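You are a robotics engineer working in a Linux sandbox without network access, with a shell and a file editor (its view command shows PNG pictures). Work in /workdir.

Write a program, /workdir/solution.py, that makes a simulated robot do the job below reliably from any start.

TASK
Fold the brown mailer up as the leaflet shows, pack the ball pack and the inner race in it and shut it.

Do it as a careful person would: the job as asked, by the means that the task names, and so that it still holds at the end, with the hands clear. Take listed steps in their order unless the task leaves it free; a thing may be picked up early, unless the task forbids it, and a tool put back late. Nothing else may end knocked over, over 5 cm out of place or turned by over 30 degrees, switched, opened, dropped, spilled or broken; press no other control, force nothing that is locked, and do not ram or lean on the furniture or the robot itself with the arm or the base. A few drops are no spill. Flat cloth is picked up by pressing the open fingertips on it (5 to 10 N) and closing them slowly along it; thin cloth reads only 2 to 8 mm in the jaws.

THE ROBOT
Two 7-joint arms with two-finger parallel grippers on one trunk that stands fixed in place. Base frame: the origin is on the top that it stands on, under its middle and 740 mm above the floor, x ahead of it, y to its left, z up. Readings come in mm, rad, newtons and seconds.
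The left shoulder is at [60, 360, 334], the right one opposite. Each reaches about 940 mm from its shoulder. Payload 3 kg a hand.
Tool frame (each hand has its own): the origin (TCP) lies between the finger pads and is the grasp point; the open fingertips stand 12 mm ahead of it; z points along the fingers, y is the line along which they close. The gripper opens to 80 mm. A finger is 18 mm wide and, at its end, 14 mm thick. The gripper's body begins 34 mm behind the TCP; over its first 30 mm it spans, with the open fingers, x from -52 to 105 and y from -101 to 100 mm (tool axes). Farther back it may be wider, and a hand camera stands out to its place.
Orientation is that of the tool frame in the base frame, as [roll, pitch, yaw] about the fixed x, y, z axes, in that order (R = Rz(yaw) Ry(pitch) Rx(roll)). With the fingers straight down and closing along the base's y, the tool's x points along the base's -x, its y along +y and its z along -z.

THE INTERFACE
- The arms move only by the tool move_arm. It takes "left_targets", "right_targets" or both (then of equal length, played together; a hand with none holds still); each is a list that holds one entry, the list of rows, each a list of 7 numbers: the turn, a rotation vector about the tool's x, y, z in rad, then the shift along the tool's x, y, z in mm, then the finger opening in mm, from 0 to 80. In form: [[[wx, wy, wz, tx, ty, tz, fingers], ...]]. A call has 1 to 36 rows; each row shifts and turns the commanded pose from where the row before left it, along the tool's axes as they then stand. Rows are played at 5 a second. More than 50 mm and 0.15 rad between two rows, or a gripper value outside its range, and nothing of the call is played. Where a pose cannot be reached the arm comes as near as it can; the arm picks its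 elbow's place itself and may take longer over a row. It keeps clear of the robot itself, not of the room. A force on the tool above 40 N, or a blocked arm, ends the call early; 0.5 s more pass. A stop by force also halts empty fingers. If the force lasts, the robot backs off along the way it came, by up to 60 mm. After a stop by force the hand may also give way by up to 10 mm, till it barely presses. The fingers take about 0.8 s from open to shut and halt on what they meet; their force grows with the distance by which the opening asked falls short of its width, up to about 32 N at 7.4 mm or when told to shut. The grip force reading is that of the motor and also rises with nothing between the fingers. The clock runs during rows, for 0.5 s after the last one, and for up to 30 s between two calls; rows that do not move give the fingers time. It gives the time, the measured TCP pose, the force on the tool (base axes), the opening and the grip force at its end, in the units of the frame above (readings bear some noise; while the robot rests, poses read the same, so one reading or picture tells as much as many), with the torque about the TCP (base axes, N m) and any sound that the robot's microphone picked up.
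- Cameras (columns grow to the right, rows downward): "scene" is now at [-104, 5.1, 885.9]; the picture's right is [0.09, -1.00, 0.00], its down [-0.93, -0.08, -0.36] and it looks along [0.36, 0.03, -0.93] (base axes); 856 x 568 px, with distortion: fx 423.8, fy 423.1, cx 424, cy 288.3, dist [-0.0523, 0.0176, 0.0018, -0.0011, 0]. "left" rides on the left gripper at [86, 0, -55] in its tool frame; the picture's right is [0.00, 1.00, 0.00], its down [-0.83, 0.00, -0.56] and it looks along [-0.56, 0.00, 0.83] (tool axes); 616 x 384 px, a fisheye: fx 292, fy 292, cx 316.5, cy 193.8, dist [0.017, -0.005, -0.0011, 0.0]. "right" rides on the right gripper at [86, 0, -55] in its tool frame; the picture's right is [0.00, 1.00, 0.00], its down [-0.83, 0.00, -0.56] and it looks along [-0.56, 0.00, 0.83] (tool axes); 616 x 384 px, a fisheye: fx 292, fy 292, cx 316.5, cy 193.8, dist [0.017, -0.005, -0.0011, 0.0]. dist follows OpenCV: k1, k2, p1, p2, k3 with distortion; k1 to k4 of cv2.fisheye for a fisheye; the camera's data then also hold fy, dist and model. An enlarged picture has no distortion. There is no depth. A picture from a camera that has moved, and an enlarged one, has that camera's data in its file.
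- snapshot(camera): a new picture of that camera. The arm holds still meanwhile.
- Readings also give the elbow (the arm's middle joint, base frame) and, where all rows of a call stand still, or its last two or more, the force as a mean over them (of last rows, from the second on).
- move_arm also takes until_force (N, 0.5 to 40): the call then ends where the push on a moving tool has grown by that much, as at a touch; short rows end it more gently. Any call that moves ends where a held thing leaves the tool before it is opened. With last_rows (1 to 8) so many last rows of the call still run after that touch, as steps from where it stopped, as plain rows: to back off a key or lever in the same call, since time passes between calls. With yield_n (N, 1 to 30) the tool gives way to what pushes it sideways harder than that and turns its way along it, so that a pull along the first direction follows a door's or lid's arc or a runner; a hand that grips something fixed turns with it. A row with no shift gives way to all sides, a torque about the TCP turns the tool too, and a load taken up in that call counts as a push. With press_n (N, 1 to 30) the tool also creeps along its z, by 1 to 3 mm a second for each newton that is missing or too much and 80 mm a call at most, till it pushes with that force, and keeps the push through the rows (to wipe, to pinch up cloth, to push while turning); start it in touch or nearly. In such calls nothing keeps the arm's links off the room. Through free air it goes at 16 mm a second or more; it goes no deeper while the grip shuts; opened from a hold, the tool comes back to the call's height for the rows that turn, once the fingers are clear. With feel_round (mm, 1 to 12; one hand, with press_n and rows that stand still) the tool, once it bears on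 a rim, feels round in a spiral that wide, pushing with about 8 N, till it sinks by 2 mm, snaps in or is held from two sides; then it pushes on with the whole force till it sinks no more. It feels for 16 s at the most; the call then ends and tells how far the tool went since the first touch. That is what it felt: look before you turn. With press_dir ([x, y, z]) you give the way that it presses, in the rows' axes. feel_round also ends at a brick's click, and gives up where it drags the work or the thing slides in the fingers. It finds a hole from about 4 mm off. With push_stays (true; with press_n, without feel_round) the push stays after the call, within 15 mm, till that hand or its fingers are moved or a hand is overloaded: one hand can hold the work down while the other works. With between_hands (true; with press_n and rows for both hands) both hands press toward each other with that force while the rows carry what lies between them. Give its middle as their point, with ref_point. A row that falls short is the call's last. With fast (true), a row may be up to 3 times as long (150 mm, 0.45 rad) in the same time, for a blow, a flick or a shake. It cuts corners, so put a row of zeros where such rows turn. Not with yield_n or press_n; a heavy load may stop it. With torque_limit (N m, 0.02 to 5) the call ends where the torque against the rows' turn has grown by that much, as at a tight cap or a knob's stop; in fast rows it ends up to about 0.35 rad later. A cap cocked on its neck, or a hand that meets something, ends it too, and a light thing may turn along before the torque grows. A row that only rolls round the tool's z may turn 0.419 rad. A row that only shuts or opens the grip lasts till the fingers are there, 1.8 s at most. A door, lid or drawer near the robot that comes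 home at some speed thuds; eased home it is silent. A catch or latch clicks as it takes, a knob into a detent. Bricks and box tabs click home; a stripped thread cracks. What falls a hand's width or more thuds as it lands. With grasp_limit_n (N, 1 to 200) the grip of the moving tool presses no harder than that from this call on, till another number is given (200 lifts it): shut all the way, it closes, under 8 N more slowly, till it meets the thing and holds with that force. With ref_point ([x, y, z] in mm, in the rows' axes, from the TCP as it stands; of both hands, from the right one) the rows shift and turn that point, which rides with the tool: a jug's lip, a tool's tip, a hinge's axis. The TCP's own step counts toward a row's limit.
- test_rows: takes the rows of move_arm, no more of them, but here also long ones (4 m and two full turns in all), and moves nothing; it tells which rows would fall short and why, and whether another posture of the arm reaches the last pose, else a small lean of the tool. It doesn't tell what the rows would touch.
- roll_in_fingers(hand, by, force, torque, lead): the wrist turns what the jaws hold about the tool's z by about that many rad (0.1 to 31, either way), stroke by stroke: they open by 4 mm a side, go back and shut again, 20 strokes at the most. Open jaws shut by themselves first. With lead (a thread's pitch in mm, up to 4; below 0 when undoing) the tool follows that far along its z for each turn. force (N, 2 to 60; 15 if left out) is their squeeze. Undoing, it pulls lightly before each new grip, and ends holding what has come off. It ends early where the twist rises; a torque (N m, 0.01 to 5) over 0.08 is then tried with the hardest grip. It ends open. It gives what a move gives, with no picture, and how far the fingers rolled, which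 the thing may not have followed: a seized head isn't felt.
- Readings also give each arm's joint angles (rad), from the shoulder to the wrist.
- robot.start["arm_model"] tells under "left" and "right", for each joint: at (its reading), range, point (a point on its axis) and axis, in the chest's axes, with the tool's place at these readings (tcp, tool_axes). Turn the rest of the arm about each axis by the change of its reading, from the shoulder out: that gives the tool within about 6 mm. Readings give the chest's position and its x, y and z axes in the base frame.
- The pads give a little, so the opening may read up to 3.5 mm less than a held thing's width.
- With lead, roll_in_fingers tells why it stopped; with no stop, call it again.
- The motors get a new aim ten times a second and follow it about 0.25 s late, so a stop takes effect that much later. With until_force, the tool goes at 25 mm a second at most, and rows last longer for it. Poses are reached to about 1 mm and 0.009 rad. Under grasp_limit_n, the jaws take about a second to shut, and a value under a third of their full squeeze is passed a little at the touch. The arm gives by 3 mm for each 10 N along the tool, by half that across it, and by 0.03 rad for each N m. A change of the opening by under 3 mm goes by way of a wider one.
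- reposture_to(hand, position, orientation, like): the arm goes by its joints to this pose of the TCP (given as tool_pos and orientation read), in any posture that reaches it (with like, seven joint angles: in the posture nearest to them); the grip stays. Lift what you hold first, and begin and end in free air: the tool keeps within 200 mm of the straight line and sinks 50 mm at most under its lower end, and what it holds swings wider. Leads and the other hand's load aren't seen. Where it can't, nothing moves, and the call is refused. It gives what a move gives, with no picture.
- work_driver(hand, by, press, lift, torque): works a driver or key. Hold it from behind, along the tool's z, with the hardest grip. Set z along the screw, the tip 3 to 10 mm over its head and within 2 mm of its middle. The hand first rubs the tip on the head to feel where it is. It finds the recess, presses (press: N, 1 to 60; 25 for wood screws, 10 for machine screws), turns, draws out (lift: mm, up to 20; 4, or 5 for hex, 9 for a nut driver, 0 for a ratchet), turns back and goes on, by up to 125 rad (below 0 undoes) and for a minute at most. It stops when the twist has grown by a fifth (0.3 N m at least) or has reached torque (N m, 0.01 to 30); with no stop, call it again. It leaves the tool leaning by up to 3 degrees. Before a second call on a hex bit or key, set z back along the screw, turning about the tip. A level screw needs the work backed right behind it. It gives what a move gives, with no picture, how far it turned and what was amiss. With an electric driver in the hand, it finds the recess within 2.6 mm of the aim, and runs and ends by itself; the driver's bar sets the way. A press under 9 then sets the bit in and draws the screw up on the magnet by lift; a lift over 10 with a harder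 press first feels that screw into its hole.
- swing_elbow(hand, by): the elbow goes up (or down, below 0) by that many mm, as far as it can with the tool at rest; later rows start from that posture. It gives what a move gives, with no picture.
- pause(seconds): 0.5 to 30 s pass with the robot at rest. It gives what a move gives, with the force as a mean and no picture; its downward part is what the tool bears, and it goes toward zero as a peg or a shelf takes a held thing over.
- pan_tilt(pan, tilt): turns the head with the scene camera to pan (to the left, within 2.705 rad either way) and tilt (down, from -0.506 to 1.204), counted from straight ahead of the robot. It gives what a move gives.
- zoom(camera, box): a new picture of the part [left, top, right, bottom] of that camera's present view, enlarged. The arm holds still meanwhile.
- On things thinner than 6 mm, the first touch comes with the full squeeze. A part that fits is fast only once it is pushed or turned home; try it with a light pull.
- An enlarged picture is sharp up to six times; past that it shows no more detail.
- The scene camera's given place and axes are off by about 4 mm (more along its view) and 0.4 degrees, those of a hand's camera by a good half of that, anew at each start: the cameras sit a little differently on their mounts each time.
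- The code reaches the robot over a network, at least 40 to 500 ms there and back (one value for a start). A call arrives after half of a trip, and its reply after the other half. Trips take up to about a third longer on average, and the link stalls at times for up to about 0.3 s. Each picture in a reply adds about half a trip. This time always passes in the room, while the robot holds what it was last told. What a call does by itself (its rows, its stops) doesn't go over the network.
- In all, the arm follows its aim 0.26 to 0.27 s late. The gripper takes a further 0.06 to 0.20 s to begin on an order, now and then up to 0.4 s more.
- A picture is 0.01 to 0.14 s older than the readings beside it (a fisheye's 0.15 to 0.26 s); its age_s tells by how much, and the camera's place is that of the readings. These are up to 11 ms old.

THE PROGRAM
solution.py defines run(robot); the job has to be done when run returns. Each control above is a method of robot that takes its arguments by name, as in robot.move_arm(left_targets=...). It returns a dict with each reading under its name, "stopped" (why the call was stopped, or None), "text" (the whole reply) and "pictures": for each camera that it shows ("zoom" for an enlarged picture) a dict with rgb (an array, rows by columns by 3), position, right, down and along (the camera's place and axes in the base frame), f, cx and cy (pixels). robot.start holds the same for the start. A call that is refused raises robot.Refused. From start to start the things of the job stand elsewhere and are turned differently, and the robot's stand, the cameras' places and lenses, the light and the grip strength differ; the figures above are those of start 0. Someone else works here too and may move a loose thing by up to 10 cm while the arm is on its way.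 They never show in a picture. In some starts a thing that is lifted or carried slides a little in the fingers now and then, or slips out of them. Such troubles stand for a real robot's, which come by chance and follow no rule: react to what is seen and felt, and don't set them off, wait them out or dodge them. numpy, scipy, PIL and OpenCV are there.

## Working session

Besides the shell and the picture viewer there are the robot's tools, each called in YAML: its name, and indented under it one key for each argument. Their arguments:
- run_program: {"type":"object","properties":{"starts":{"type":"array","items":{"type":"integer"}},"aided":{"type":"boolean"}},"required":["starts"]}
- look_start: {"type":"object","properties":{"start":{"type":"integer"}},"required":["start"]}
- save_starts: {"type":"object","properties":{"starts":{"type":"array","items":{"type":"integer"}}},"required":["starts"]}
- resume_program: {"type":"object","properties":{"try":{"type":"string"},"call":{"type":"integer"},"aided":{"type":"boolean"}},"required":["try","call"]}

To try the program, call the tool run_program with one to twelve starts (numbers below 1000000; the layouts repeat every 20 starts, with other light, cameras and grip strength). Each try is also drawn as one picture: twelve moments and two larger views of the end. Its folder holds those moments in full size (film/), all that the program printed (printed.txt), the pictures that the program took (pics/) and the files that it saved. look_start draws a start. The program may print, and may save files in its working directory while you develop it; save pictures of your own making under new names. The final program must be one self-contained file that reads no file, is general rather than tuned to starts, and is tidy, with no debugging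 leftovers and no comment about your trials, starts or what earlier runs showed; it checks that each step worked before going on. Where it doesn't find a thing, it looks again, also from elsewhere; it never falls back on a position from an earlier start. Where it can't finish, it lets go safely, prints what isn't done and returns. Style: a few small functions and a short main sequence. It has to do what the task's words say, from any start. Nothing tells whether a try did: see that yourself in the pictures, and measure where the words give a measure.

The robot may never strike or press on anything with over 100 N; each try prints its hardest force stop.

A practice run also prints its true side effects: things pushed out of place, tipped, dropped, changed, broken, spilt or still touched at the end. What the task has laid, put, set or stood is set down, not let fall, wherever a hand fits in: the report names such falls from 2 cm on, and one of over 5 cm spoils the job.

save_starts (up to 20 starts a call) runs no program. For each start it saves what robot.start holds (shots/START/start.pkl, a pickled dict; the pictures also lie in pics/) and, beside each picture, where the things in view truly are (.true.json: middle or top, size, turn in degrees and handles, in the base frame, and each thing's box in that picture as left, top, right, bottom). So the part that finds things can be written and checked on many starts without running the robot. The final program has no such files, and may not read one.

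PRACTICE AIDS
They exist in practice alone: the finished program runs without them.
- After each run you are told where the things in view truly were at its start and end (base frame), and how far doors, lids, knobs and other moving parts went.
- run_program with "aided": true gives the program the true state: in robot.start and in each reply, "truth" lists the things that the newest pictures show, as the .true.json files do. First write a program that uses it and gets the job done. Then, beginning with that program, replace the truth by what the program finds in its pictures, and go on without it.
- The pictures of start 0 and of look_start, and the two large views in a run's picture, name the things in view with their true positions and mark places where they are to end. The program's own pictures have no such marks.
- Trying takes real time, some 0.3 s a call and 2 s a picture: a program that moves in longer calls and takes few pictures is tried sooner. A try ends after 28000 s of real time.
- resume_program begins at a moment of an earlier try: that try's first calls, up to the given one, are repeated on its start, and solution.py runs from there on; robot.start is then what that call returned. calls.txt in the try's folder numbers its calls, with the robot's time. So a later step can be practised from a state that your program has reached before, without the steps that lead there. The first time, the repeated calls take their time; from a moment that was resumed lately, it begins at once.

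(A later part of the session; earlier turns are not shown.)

```bash
cd /workdir/dev; wc -l core.py vision.py eyes.py job.py main.py; cat core.py
```

```text
  257 core.py
  229 vision.py
   77 eyes.py
  368 job.py
  157 main.py
 1088 total
import re
from contextlib import suppress
from functools import partial

import numpy as np
import cv2
from scipy.ndimage import map_coordinates
from scipy.optimize import least_squares
from scipy.spatial.transform import Rotation

X, Y, Z = np.eye(3)
LEFT, RIGHT = 1, -1
NAME = {LEFT: "left", RIGHT: "right"}
DOWN = np.diag([-1.0, 1.0, -1.0])
FOOT = np.array([60.0, 360.0, 0.0])  # of the left arm
CELL = 538  # from the middle to the cell's side walls
STIFFNESS = 3.1  # N for each mm that a hand is pressed down


class Failed(Exception):
    """A step did not do what it should."""


def vec(*v):
    return np.array(v, float)


def rot(axis, degrees):
    return Rotation.from_rotvec(np.radians(degrees) * axis).as_matrix()


def lean(azimuth, pitch):
    """Fingers down, the wrist leaning by pitch toward azimuth, the camera on the other side."""
    return rot(Z, azimuth) @ rot(Y, pitch) @ DOWN


def between(a, b, step, turn):
    """Poses on the straight way from pose a to pose b, without a."""
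    w = Rotation.from_matrix(a[1].T @ b[1]).as_rotvec()
    n = int(max(1, np.ceil(np.linalg.norm(b[0] - a[0]) / step), np.ceil(np.linalg.norm(w) / turn)))
    return [(a[0] + (b[0] - a[0]) * k / n, a[1] @ Rotation.from_rotvec(w * k / n).as_matrix())
            for k in range(1, n + 1)]


def padded(lists):
    """The lists, made equally long by repeating their last entries."""
    count = max(map(len, lists.values()))
    return {key: entries + entries[-1:] * (count - len(entries)) for key, entries in lists.items()}


class Place:
    """A level frame on the table."""

    def __init__(self, x, y, heading):
        self.at, self.heading, self.axes = vec(x, y, 0), (heading + 180) % 360 - 180, rot(Z, heading)

    def point(self, *p):
        return self.at + self.axes @ np.ravel(p)

    def local(self, p):
        return (p - self.at) @ self.axes

    def pose(self, p, axes):
        return self.point(p), self.axes @ axes

    def turned(self, degrees):
        return Place(*self.at[:2], self.heading + degrees)


class Chain:
    """The links of one arm, worked out for many postures at once."""

    def __init__(self, start, hand):
        model, chest = start["arm_model"][NAME[hand]], np.array(start["chest position"])
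        self.hand, self.at, self.axis = hand, np.array(model["at"]), np.array(model["axis"])
        self.point, self.tcp = model["point"] + chest, model["tcp"] + chest
        self.tool, (self.low, self.high) = np.array(model["tool_axes"]).T, np.array(model["range"]).T

    def place(self, q):
        turn, shift, points, axes = np.tile(np.eye(3), (len(q), 1, 1)), 0, [], []
        for j in range(7):
            points.append(turn @ self.point[j] + shift)
            axes.append(turn @ self.axis[j])
            turn = turn @ Rotation.from_rotvec(np.outer(q[:, j] - self.at[j], self.axis[j])).as_matrix()
            shift = points[-1] - turn @ self.point[j]
        return np.stack(points, 1), np.stack(axes, 1), turn @ self.tcp + shift, turn @ self.tool

    def follow(self, q, pose, steps):
        """Goes to a pose with the least turning of the joints, as the arm itself does."""
        for _ in range(steps):
            points, axes, p, tool = self.place(q)
            miss = np.hstack([(pose[0] - p) / 300, Rotation.from_matrix(pose[1] @ tool.transpose(0, 2, 1)).as_rotvec()])
            jacobian = np.concatenate([np.cross(axes, p[:, None] - points) / 300, axes], 2)
            change = jacobian @ np.linalg.solve(jacobian.transpose(0, 2, 1) @ jacobian + 1e-4 * np.eye(6), miss[..., None])
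            q = q + change[..., 0] / np.maximum(1, abs(change).max(1) / 0.4)
        return q, np.linalg.norm(miss, axis=1)

    def balls(self, q):
        """Middles and radii of balls that fill the arm, from the upper arm to the hand."""
        points, axes, p, tool = self.place(q)
        elbow, wrist, flange, along = points[:, 3], points[:, 4], points[:, 6], tool[..., 2]
        fore = axes[:, 4] * np.sign(((wrist - elbow) * axes[:, 4]).sum(1, keepdims=True))
        bulge, over = 70 * axes[:, 5], flange - 135 * along
        balls = [((points[:, 1] + points[:, 2]) / 2, 62), (points[:, 2], 60), (elbow + 62 * axes[:, 3], 56), (elbow - 62 * axes[:, 3], 56),
                 (wrist - 290 * fore, 58), (wrist - 170 * fore + 0.8 * bulge, 48), (wrist + bulge, 52), (wrist - bulge / 6, 52),
                 ((wrist + over) / 2 - bulge / 5, 46), (over, 48), (flange - 85 * along, 46), (flange - 30 * along, 46)]
        balls += [(p + tool @ ball[:3], ball[3]) for ball in ([0, 75, -62, 28], [0, -75, -62, 28], [0, 0, -55, 36], [94, 0, -66, 24])]
        return np.stack([ball[0] for ball in balls], 1), vec(*[ball[1] for ball in balls])

    def gaps(self, q, others):
        """Clearances in mm to all that the arm has to keep off. others: the other arm's balls and the x of the table's edge."""
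        (middles, radii), (other_middles, other_radii, edge) = self.balls(q), others
        x, y, z = np.moveaxis(middles, 2, 0)
        foot = np.hypot(np.hypot(x - FOOT[0], abs(y) - FOOT[1]), np.maximum(z - 334, 0))
        return {"cell": CELL - abs(y) - radii,
                "post": np.hypot(x - 425, y + CELL) - 35 - radii,
                "mast": np.hypot(x, y) - 45 - radii,
                "leaflet": np.maximum(x + 96, z - 400) - radii,
                "table": (np.maximum(z, x - edge - 12) - radii)[:, :12] + 10,
                "foot": (foot - radii - vec(*[80] * 12, 112, 112, 112, 80))[:, 4:],
                "elbow": y[:, 2:4] * self.hand - np.minimum(110, y[:, 14:15] * self.hand + 220),
                "twist": 150 * (1.7 - abs(q[:, 2:3])),
                "stops": 150 * np.minimum(q - self.low, self.high - q),
                "arm": (np.linalg.norm(middles[:, :, None] - other_middles, axis=3) - radii[:, None] - other_radii).min(2)}

    def room(self, q, others):
        return np.stack([gap.min(1) for gap in self.gaps(q, others).values()])

    def best_posture(self, now, poses, others, count):
        """The posture at the first pose that leaves most room on the way there and through the other poses, and that room."""
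        seeds = np.random.default_rng(0).uniform([-1.3, 0, -1.3, 1.8, -1.4, 0.3, -3.4], [1.6, 0.8, 1.6, 2.8, 1.4, 1.8, 1.9], (count, 7))
        first, miss = self.follow(np.vstack([now, seeds]), poses[0], 25)
        first = first[miss < 0.003]
        if not len(first):
            return None, -np.inf
        rooms, start = [], self.place(now[None])[2]
        for share in np.linspace(0.15, 1, 7):
            q = now + share * (first - now)
            astray = np.linalg.norm(self.place(q)[2] - start - share * (poses[0][0] - start), axis=1)
            rooms.append([*self.room(q, others) + max(0.4 - share, 0) * 60, 110 - astray])
        q = first
        for a, b in zip(poses, poses[1:]):
            for pose in between(a, b, 40, 0.2):
                q, miss = self.follow(q, pose, 3)
                rooms.append([*self.room(q, others), 45 - 3000 * np.maximum(miss - 0.003, 0)])
        room = 45 - np.linalg.norm(np.maximum(45 - np.min(rooms, 0), 0), 4, axis=0)
        best = np.argmax(room - 2 * np.linalg.norm(first - now, axis=1) - 3 * abs(first[:, 2]))
        return first[best], room[best]


class Arms:
    """Keeps the commanded poses and plays ways through (position, axes[, opening]) stops."""

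    def __init__(self, robot):
        self.robot, self.reading = robot, robot.start
        self.chain = {h: Chain(robot.start, h) for h in NAME}
        self.aim = {h: self.pose(h) for h in NAME}
        self.opening = {h: float(np.clip(self.read(h, "finger_gap"), 0, 80)) for h in NAME}
        self.holding, self.clicks, self.edge = set(), 0, 450

    def read(self, hand, what):
        return np.array(self.reading[f"{NAME[hand]}_{what}"], float)

    def pose(self, hand):
        return self.read(hand, "tool_pos"), Rotation.from_euler("xyz", self.read(hand, "orientation")).as_matrix()

    def track(self, hand, stops, step, turn):
        """One (position, axes, opening) for each row."""
        track = [(*self.aim[hand], self.opening[hand])]
        for stop in stops:
            way, gap = between(track[-1], stop, step, turn), track[-1][2]
            gaps = np.linspace(gap, stop[2] if len(stop) > 2 else gap, len(way) + 1)[1:]
            track += [(*pose, gap) for pose, gap in zip(way, gaps)]
        return track[1:]

    def rows(self, hand, track):
        steps = zip([self.aim[hand], *track], track)
        return [[[*Rotation.from_matrix(a[1].T @ b[1]).as_rotvec().tolist(), *((b[0] - a[0]) @ a[1]).tolist(), float(b[2])] for a, b in steps]]

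    def reaches(self, hand, poses):
        rows = self.rows(hand, [(*pose, 80) for pose in poses])
        return "every row is in reach" in self.robot.test_rows(**{f"{NAME[hand]}_targets": rows})["text"]

    def send(self, tracks, options):
        """Plays rows and returns why they were stopped, if they were."""
        self.reading = self.robot.move_arm(**{f"{NAME[h]}_targets": self.rows(h, t) for h, t in tracks.items()}, **options)
        self.clicks += self.reading["text"].count("click")
        stopped = self.reading["stopped"] or ("out of reach" if "out of reach" in self.reading["text"] else "")
        for h, t in tracks.items():
            self.aim[h], self.opening[h] = t[-1][:2], t[-1][2]
        self.aim.update({h: self.pose(h) for h in NAME if stopped or h not in tracks})
        if any(self.read(h, "finger_gap") < 1 for h in self.holding):
            raise Failed("what a hand held has slipped out")
        return stopped

    def resumed(self, tracks, row):
        """The tracks from a row on, with a gentle way there from where the hands have stopped."""
        ways = {h: between(self.aim[h], t[row], 1.5, 0.03) for h, t in tracks.items()}
        return {h: [(*pose, tracks[h][row][2]) for pose in way] + tracks[h][row:] for h, way in padded(ways).items()}

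    def go(self, hand, *stops, step=40, turn=0.13, jolts=2, **options):
        """Moves a hand while the other keeps its hold, going on after a short jolt. Returns whether a touch that was asked for ended it."""
        tracks = {h: [(*self.aim[h], self.opening[h])] for h in self.holding}
        tracks = padded({**tracks, hand: self.track(hand, stops, step, turn)})
        while tracks[hand]:
            stopped = self.send({h: t[:36] for h, t in tracks.items()}, options)
            row = re.search(r"row (\d+).*(passed its limit|left the tool)", stopped)
            if "as much as was asked" in stopped:
                return True
            if not stopped:
                tracks = {h: t[36:] for h, t in tracks.items()}
            elif not row or jolts < 0.1:
                raise Failed(stopped)
            elif "limit" in row[2]:
                tracks, jolts = self.resumed(tracks, max(int(row[1]) - 2, 0)), jolts - 1
            else:
                tracks, jolts = self.resumed(tracks, min(int(row[1]), len(tracks[hand]) - 1)), jolts - 0.2
        return False

    def shifted(self, hand, *by):
        return self.aim[hand][0] + np.ravel(by), self.aim[hand][1]

    def fingers(self, hand, opening, **options):
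        self.go(hand, *[(*self.aim[hand], opening)] * 4, **options)
        return float(self.read(hand, "finger_gap"))

    def touch_down(self, hand, depth, force=2.5):
        if not self.go(hand, self.shifted(hand, 0, 0, -depth), step=0.7, until_force=force):
            raise Failed("nothing under the fingers")

    def press(self, hand, force):
        """Bears down on what the hand touches, and keeps that up while the other hand works."""
        self.go(hand, self.shifted(hand, 0, 0, -force / STIFFNESS), step=0.7)
        self.holding.add(hand)

    def plan(self, hand, poses, count=160):
        others = *self.chain[-hand].balls(self.read(-hand, "joint angles")[None]), self.edge
        return self.chain[hand].best_posture(self.read(hand, "joint angles"), poses, others, count)

    def prepare(self, hand, pose, *later):
        """Goes to a pose through free air, in a posture that suits the later ones."""
        like, _ = self.plan(hand, [pose, *later])
        if like is None:
            raise Failed("a pose is out of reach")
        self.reading = self.robot.reposture_to(hand=NAME[hand], position=pose[0].tolist(), like=like.tolist(),
                                               orientation=Rotation.from_matrix(pose[1]).as_euler("xyz").tolist())
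        self.aim.update({h: self.pose(h) for h in NAME if h not in self.holding})

    def rest(self, *hands):
        for hand in hands:
            self.prepare(hand, (vec(540, 385 * hand, 490), DOWN))


def fingertip(axes, toward, opening=0):
    """From the TCP to the fingers' corner that stands out most in a direction."""
    side = np.tanh(6 * (toward @ axes))
    return axes @ vec(8 * side[0], (13 + opening / 2) * side[1], 11.5)
```

```bash
cd /workdir/dev; cat job.py
```

```text
from eyes import *

FRONT, SIDE, HEIGHT, LID = 56.5, 93.0, 66.5, 110.5  # half depth, half width and height of the box, depth of its lid


def nudge(arms, box, side, degrees):
    """Pushes one side flap of the flat blank forward by its back edge, so that the blank swings about its other side."""
    hand, blank = -side, box.turned(180)
    edge, pivot = vec(-53.5, 178 * side, 0), vec(-68, -99 * side, 0)
    start = blank.point(edge - 18 * X)
    axes = lean(hand * np.interp(abs(start[1]), [100, 180], [0, 25]), 40)
    tip = fingertip(axes, -Z) - 2.1 * Z
    start = start - tip
    arms.prepare(hand, (start + vec(170, 0, 130), axes), (start, axes), (start + 200 * X, axes))
    arms.go(hand, (start + 30 * Z, axes, 0), (start + 3 * Z, axes), (start + 3 * Z, axes))
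    sag = (arms.aim[hand][0] - arms.pose(hand)[0]) * Z
    way = [blank.point(pivot + rot(Z, -side * a) @ (edge - 5 * X - pivot)) - tip for a in np.linspace(0, degrees, 2 + int(degrees / 3))]
    arms.go(hand, (start + sag + Z, axes), *[(p + sag, axes) for p in (start, *way)], step=9, jolts=5)
    across = max(side * arms.aim[hand][0][1], 0)
    arms.go(hand, arms.shifted(hand, -6, 0, 12), arms.shifted(hand, 60, 0.7 * across * hand, 190))
    arms.rest(hand)


def hold_down(arms, hand, box, point, axes, force, opening=60):
    """Bears on the card with both fingertips."""
    p, axes = box.pose(point, axes)
    p = p - fingertip(axes, -Z)
    arms.prepare(hand, (p + 130 * Z, axes), (p, axes))
    arms.go(hand, (p + 100 * Z, axes, opening), (p + 5 * Z, axes))
    arms.touch_down(hand, 9)
    arms.press(hand, force)


def lift_off(arms, hand):
    arms.holding.discard(hand)
    arms.go(hand, arms.shifted(hand, 0, 0, 12), arms.shifted(hand, 0, 0, 115))


def raise_front_wall(arms, box):
    """One hand holds the blank down; the other gets under the wall where it juts out over the table's edge and swings it over."""
    def behind(angle):
        axes = lean(33 * hand + 0.7 * blank.heading, np.interp(angle, [30, 108], [85, 60]))
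        swing = blank.axes @ rot(Y, -angle)
        spot = blank.point(FRONT, 79 * hand, 1.5) + swing @ vec(55, 0, -1.5)
        return spot - fingertip(axes, swing @ vec(-0.2, 0, 1)), axes

    blank = box.turned(180)
    hand = max(NAME, key=lambda h: blank.point(110, 76 * h, 0)[0])
    hold_down(arms, -hand, blank, (-10, 40 * hand, 3), lean(10 * hand, -10), 24)
    p, axes = behind(0)
    arms.prepare(hand, (p + vec(60, 40 * hand, 130), axes), *map(behind, range(0, 109, 27)))
    arms.go(hand, (p + vec(45, 30 * hand, -10), axes, 0), (p - 8 * Z, axes))
    arms.go(hand, *map(behind, range(0, 109, 4)))
    p, axes = behind(48)
    arms.go(hand, *map(behind, range(100, 40, -8)), (p + vec(50, 30 * hand, 20), axes))
    lift_off(arms, -hand)
    arms.go(hand, arms.shifted(hand, 0, 0, 110))
    arms.rest(hand, -hand)


def places(box, goals):
    """Places in small steps from the box's through the goals."""
    way = [box]
    for goal in goals:
        last, turn = way[-1], (goal.heading - way[-1].heading + 180) % 360 - 180
        count = 1 + int(max(abs(turn) / 4, np.linalg.norm(goal.at - last.at) / 10))
        way += [Place(*(last.at + k * (goal.at - last.at))[:2], last.heading + k * turn) for k in np.arange(1, count + 1) / count]
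    return way


def way_out(box, hand, axes):
    """From just over the walls up and forward, clear of the open lid."""
    p = box.point(-55, -60 * hand * box.axes[0, 0], 265)
    return [(p, axes), (p + vec(115, 0, 55), axes)]


def grip_front_wall(arms, eyes, hand, offset, tilt, *goals):
    """Grips the front wall, offset from its middle, in a posture that suits the goals. A leaning wall comes upright in the fingers."""
    slant = np.clip(88 - eyes.seen["front"], 0, 35)
    height = 39 if tilt < 0 and "back" in eyes.folds else 16 + 23 * np.cos(np.radians(slant))
    box = Place(*eyes.box.point((4.5 - height) * np.tan(np.radians(slant)), 0, 0)[:2], eyes.box.heading)
    way = [place.pose((-FRONT, offset * hand, height), lean(-90 * hand, tilt)) for place in places(box, goals)]
    (p, axes), (last, last_axes) = way[0], way[-1]
    clear = p - 0.35 * slant * box.axes[:, 0]
    before, after = [(clear + 150 * Z, axes)], [(last + 85 * Z, last_axes)]
    if "back" in eyes.folds:
        before, after = way_out(eyes.box, hand, axes)[::-1], after + way_out(goals[-1], hand, last_axes)
    arms.prepare(hand, *before, (clear + 80 * Z, axes), *way[::2], *after)
    arms.go(hand, *before, (clear + 80 * Z, axes, 56), (clear + 10 * Z, axes), (p, axes), (p, axes))
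    if not 1 < arms.fingers(hand, 0) < 6:
        raise Failed("the front wall is not in the fingers")
    arms.go(hand, (vec(*p[:2], arms.pose(hand)[0][2] - 1), axes))
    arms.holding.add(hand)
    eyes.box = box


def slide(arms, eyes, hand, *goals):
    """Takes the gripped box through the goals."""
    p, axes = eyes.box.local(arms.aim[hand][0]), eyes.box.axes.T @ arms.aim[hand][1]
    arms.go(hand, *[place.pose(p + Z, axes) for place in places(eyes.box, goals)], goals[-1].pose(p, axes))
    eyes.box = goals[-1]


def let_go(arms, hand):
    arms.holding.discard(hand)
    p, axes = arms.pose(hand)
    arms.go(hand, *[(p + Z, axes, 70)] * 6)


def leave_at(arms, eyes, hand, *goals):
    slide(arms, eyes, hand, *goals)
    let_go(arms, hand)
    arms.go(hand, arms.shifted(hand, 0, 0, 85), *way_out(eyes.box, hand, arms.aim[hand][1]) * ("back" in eyes.folds))
    arms.rest(hand)


def raise_back_wall(arms, box):
    """The right hand holds the blank down; the left swings the lid up and presses the back wall right over, so that it stays upright."""
    def behind(angle, radius=135, y=118):
        swing, axes = rot(Y, -angle), lean(np.interp(angle, [80, 126], [70, 20]), np.interp(angle, [80, 126, 150], [85, 48, 30]))
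        spot = vec(FRONT, y, 1.5) + swing @ vec(radius, 0, -1.5)
        return box.pose(spot - fingertip(axes, swing @ Z), axes)

    hold_down(arms, RIGHT, box, (-24, 10, 3), lean(14, 0), 18)
    over = [*map(behind, range(30, 131, 4)), behind(130, 120, 60), behind(128, 57, 15)]
    p, axes = behind(0)
    arms.prepare(LEFT, (p + vec(50, 30, 140), axes), behind(0), *over[::5], over[-1])
    arms.go(LEFT, (p + vec(30, 40, -18), axes, 0), (p - 18 * Z, axes))
    arms.go(LEFT, *map(behind, range(0, 89, 4)), *map(behind, range(84, 29, -6)))
    lift_off(arms, RIGHT)
    hold_down(arms, RIGHT, box, (0, -198, 3), lean(90, 0), 26, 72)
    arms.go(LEFT, *over, step=12)
    for deepest in 167, 173:
        flat = [behind(angle, 57 - (angle - 130) / 15, 15) for angle in np.linspace(130, deepest, 28)]
        arms.go(LEFT, *flat, *flat[-1:] * 8)
        arms.go(LEFT, behind(140, 57, 15), behind(128, 57, 15), step=2)
    arms.go(LEFT, *over[:9:-1], step=12)
    arms.go(LEFT, arms.shifted(LEFT, 30, 15, 0), arms.shifted(LEFT, 60, 15, 110))
    lift_off(arms, RIGHT)
    arms.rest(LEFT, RIGHT)


def fold_flap(arms, hand, box, end, crease, height, roll, gap):
    """Sweeps an ear or a wing round, then pinches it back on its panel so that it stays in. end: 1 at the back, -1 at the front."""
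    def at(inward, y, opening=0, roll=0):
        """Puts the middle of the fingertips there, counted from the crease."""
        axes = rot(Y, -roll) @ lean(90 * hand, 70)
        return (*box.pose(vec(end * (FRONT - inward), (crease + y) * hand, height) - 12 * axes[:, 2], axes), opening)

    arms.go(hand, at(-52, 100), at(-52, 70), at(-50, 40))
    arms.go(hand, at(0, 40), at(33, 37), at(36, 20), at(35, 8), step=9)
    arms.go(hand, at(20, 8, 28, roll), at(3, 8, 66, roll), at(3, 8, 66, roll), at(3, -14.5, 66, roll), step=9)
    arms.go(hand, *[at(3, -14.5, opening, roll) for opening in (55, 44, 33, 24, gap, gap, gap)])
    arms.go(hand, at(3, -14.5, 30, roll), at(3, -14.5, 50, roll), at(3, 30, 50, roll), at(3, 100, 0, roll), step=20)


def fold_ears(arms, hand, box):
    arms.prepare(hand, *[box.pose((x, y * hand, z), lean(90 * hand, 70)) for x, y, z in ((-70, 215, 150), (-55, 85, 43), (105, 140, 43))])
    fold_flap(arms, hand, box, -1, 89.5, 38, 0, 10.5)
    fold_flap(arms, hand, box, 1, 89.5, 38, 15, 13)
    arms.go(hand, arms.shifted(hand, 0, 0, 90))


def fold_wing(arms, hand, box):
    arms.prepare(hand, *[box.pose((x, y * hand, z), lean(90 * hand, 70)) for x, y, z in ((105, 215, 190), (105, 135, 126), (20, 80, 126))])
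    fold_flap(arms, hand, box, 1, 82.5, 122, 0, 5)
    arms.go(hand, arms.shifted(hand, 0, 0, 70))


def right_back_wall(arms, hand, box):
    """Pushes the back wall upright, so that its ear does not hold the side wall's top up."""
    axes = lean(72 * hand, 70)
    spots = (100, 215, 150), (100, 180, 40), (72, 78, 40), (FRONT - 2, 78, 40)
    way = [box.pose(vec(x, y * hand, z) - fingertip(axes, -X), axes) for x, y, z in spots]
    arms.prepare(hand, *way)
    arms.go(hand, (*way[1], 0), way[2])
    arms.go(hand, *way[3:] * 3, way[2], step=2)
    arms.go(hand, *way[1::-1])


def straddle(hand, box, y, z, tilt=0, opening=80):
    """The pose over a side wall that puts the middle of the inner fingertip at y, z."""
    axes = rot(X, -hand * tilt) @ DOWN
    return (*box.pose(vec(-6, y * hand, z) - axes @ vec(0, -(7 + opening / 2) * hand, 12), axes), opening)


def roll_side(arms, hand, box):
    """Gets under the flat side flap, stands its outer wall up and rolls its inner wall over the ears."""
    def under(angle):
        spot = vec(0, SIDE, 1.5) + rot(X, angle) @ vec(0, np.interp(angle, [30, 90], [123, 112]), -9)
        return at(*spot[1:], np.interp(angle, [0, 50, 95], [50, 50, 0]), np.interp(angle, [50, 90], [0, 80]))

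    at = partial(straddle, hand, box)
    arms.prepare(hand, at(270, 110, 50, 0), at(250, -20, 50, 0), under(0), under(45), under(90), at(50, 80), at(76, 32, 0, 11), at(170, 210))
    arms.go(hand, at(250, -20, 50, 0), at(217, -20, 50, 0), at(217, -14, 50, 0))
    arms.go(hand, *map(under, range(-4, 96, 4)))
    arms.go(hand, at(85, 113), at(70, 105), at(58, 92), at(52, 78), at(50, 64), step=7)


def gather_side(arms, hand, box):
    """Takes a rolled side flap, which may have sprung open, between the fingers and stands it up."""
    def tipped(angle, off=0):
        return at(*(vec(0, SIDE, 1.5) + rot(X, -angle) @ vec(0, 42 - SIDE, 58.5 + off))[1:], angle, 46)

    at = partial(straddle, hand, box)
    arms.prepare(hand, tipped(55, 130), tipped(55), tipped(0), at(76, 32, 0, 11), at(170, 210))
    arms.go(hand, tipped(55, 40), *map(tipped, range(55, -1, -5)), step=20)


def seat_side(arms, hand, box):
    """Pinches the inner wall to the outer one and presses its tabs into the slots."""
    at = partial(straddle, hand, box)
    arms.go(hand, at(52, 50, 0, 70), at(54, 36, -2, 52), at(57, 26, -4, 36), step=7)
    arms.go(hand, at(66, 26, -4, 23), at(74, 26, -4, 14), at(80, 26, -4, 7), step=2)
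    arms.go(hand, *[at(80, 26, -4, 0)] * 4)
    arms.go(hand, at(79, 26, 0, 6.5), at(79, 16, 0, 6.5), step=1)
    arms.fingers(hand, 0)
    arms.fingers(hand, 24)
    arms.go(hand, at(62, 32, 0, 40), at(62, 32, 0, 40), at(62, 130, 0, 40), at(180, 210, 0, 40))


def lock_side(first_move, arms, hand, box):
    """Rolls a side in till both its tabs have clicked."""
    for move in first_move, gather_side:
        if arms.clicks < 2:
            right_back_wall(arms, hand, box)
            move(arms, hand, box)
            seat_side(arms, hand, box)


def from_foot(item):
    """The hand on the item's side, and the item's distance and direction from that arm's foot."""
    hand = LEFT if item.at[1] > 0 else RIGHT
    x, y, _ = item.at - FOOT * (1, hand, 1)
    return hand, np.hypot(x, y), np.degrees(np.arctan2(y, x))


def around(item, axes, above=0):
    """The pose that has the pads on an item's middle and the fingertips clear of the table, or that much higher."""
    return item.point(0, 0, 9 - 2 * abs(axes[2, 0]) + above - fingertip(axes, -Z)[2]) - axes[:, 2] * (5, 5, 0), axes


def choose_grip(arms, name, item):
    """Azimuth and pitch of the most upright grip that leaves the arm room."""
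    def way(azimuth, pitch):
        return [around(item, lean(azimuth, pitch), above) for above in (130, 0)]

    hand, _, direction = from_foot(item)
    tried = []
    for pitch in 12, 25, 40, 55:
        for azimuth in direction + np.arange(-75, 76, 15):
            skew = abs((item.heading - azimuth + 45) % 90 - 45) * (name == PACK)
            if skew < 26:
                tried.append((arms.plan(hand, way(azimuth, pitch), 24)[1] - skew / 3 - abs(azimuth) / 20, azimuth, pitch))
        if max(tried)[0] > 8:
            break
    for _, *grip in sorted(tried, reverse=True)[:8]:
        if arms.reaches(hand, way(*grip)):
            return grip
    raise Failed(f"the {name} is out of reach")


def carry(arms, eyes, name, axes, way, later=()):
    """Grips an item and sets it down at the end of a way."""
    first = item = eyes.items[name]
    hand = from_foot(item)[0]
    arms.prepare(hand, around(item, axes, 130), around(item, axes), *way, *later)
    for above in 80, 25:
        arms.go(hand, *[(*around(item, axes, above), 80)] * 3, step=25)
        item = eyes.item_below(hand, name)
        if np.linalg.norm(item.at - first.at) > 20:
            raise Failed(f"the {name} has been moved")
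    arms.go(hand, around(item, axes, 25))
    if arms.go(hand, around(item, axes), step=5, until_force=8):
        raise Failed("something is under the fingers")
    width = arms.fingers(hand, 0)
    if not 30 < width < 70:
        raise Failed(f"the {name} is not in the fingers")
    arms.holding.add(hand)
    arms.go(hand, around(item, axes, 14), *way[:-1], step=25, jolts=0.5)
    arms.go(hand, way[-1], step=3, jolts=0.5)
    arms.holding.discard(hand)
    arms.fingers(hand, width + 7)
    eyes.items[name] = Place(*way[-1][0][:2], 0)


def park(arms, eyes, name, azimuth, pitch, y):
    """Takes an item round the arm's foot and sets it down near the table's edge, y to the side, where a steeper hand can take it."""
    hand, distance, direction = from_foot(eyes.items[name])
    _, far, goal = from_foot(Place(min(arms.edge - 40, 345), y * hand, 0))
    stops = [(np.clip(distance, 165, far), k, 14) for k in (0.75, 0.5, 0.25, 0)] + [(far, 0, 12), (far, 0, 0.5)]
    way = []
    for radius, k, above in stops:
        spot = FOOT * (1, hand, 1) + radius * rot(Z, goal + k * (direction - goal))[:, 0]
        way.append(around(Place(*spot[:2], 0), lean(goal + k * (azimuth - goal), pitch), above))
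    carry(arms, eyes, name, lean(azimuth, pitch), way)
    arms.go(hand, (*arms.aim[hand], 80), *[arms.shifted(hand, 0, 0, z) for z in (0, 0, 50)], arms.shifted(hand, 60, -20 * hand, 150))
    arms.rest(hand)


def lay_in(arms, eyes, name, azimuth, pitch, y):
    """Carries an item low over the table to the box, lifts it over the side wall and sets it down at y."""
    box, hand = eyes.box, from_foot(eyes.items[name])[0]
    way = [box.pose((10, 195 * hand, 48), lean(0, 8))]
    way += [box.pose((-15, *spot), DOWN) for spot in ((150 * hand, 113), (y, 113), (y, 47), (y, 37))]
    out = box.pose((-15, y, 120), DOWN), *way_out(box, hand, way[-1][1])
    carry(arms, eyes, name, lean(azimuth, pitch), way, out)
    arms.go(hand, *out)
    arms.rest(hand)


def on_lid(box, angle, along, out, turn):
    """A point of the lid, closed by angle, and the axes of a hand that closes across the lid's crease, turned forward by turn."""
    return box.pose(vec(FRONT, 0, HEIGHT) + rot(Y, -angle) @ vec(out, 0, along), rot(Y, -turn) @ lean(-90, 0))


def crease_tuck(arms, hand, box):
    """Grips the upright tuck and bends it forward."""
    way = [on_lid(box, 0, LID + 48 * np.cos(a), -48 * np.sin(a), np.degrees(a)) for a in np.radians(np.linspace(0, 88, 15))]
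    p, axes = way[0]
    arms.prepare(hand, (p + 70 * Z, axes), *way[::7], on_lid(box, 0, LID + 10, -110, 88))
    arms.go(hand, (p + 40 * Z, axes, 50), (p, axes))
    if not 1 < arms.fingers(hand, 0) < 6:
        raise Failed("the tuck is not in the fingers")
    arms.holding.add(hand)
    arms.go(hand, *way, *way[-1:] * 3)
    arms.holding.discard(hand)
    arms.go(hand, *way[-2:6:-1])
    arms.fingers(hand, 40)
    arms.go(hand, arms.shifted(hand, -60 * arms.aim[hand][1][:, 2]))
    arms.rest(hand)


def shut_lid(arms, hand, box, start):
    """Takes the tuck's crease between the fingers, leads the tuck in behind the front wall, pushes the lid home and squares the wall."""
    def at(angle, along, out, opening, turn=None):
        """Puts the inner edge of the rear fingertip there."""
        p, axes = on_lid(box, angle, along, out, angle if turn is None else turn)
        return p - axes @ vec(0, opening / 2, 12), axes, opening

    wedge = [at(start, LID + 2 + 43 * np.cos(a), 60 - 43 * np.sin(a), 46) for a in np.radians(np.linspace(10, 90, 11))]
    wedge += [at(start, 103, 13, 42), at(start, 97, 7, 36), at(start, 96, 1.5, 30)]
    swing = [at(angle, 96, 1.5, 30) for angle in np.linspace(start, 64, 17)]
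    home = [at(64 + k / 2, 96, 1.5, 30, 64 - 4 * k) for k in range(1, 17)] + [at(angle, 96, 1.5, 30, 0) for angle in range(74, 93)]
    square = [at(92, 96, 1.5, 38, turn) for turn in range(0, 26, 5)] + [at(92, 96, out, 38, 25) for out in (0.5, -0.5, -1.5, -2.5)]
    square += [at(92, 96, -2.5, opening, 25) for opening in (34, 30, 26, 22, 18, 14, 10, 10, 10, 10, 14, 18, 22, 26, 30)]
    arms.prepare(hand, at(start, 215, 52, 46), wedge[-1], swing[8], swing[-1], home[-1])
    arms.go(hand, at(start, 170, 52, 46))
    for way in wedge, swing, home, square:
        arms.go(hand, *way, step=7)
    arms.go(hand, arms.shifted(hand, 0, 0, 20), step=3)
    arms.go(hand, arms.shifted(hand, 0, 0, 170))
    arms.rest(hand)


def withdraw(arms):
    """Sets down what is held, lets go and brings the hands to rest."""
    for hand in sorted(NAME, key=lambda h: h in arms.holding):
        with suppress(Failed, arms.robot.Refused):
            if arms.opening[hand] == 0 and arms.read(hand, "finger_gap") > 25:
                arms.touch_down(hand, arms.pose(hand)[0][2] - 10, 4)
        with suppress(Failed, arms.robot.Refused):
            if arms.pose(hand)[0][2] < 280:
                let_go(arms, hand)
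                p, axes = arms.shifted(hand, -70 * arms.aim[hand][1][:, 2])
                arms.go(hand, (p, axes), (vec(max(p[0], 270), p[1], max(p[2], 290 if abs(p[1]) < 200 else 180)), axes))
        with suppress(Failed, arms.robot.Refused):
            arms.rest(hand)
```

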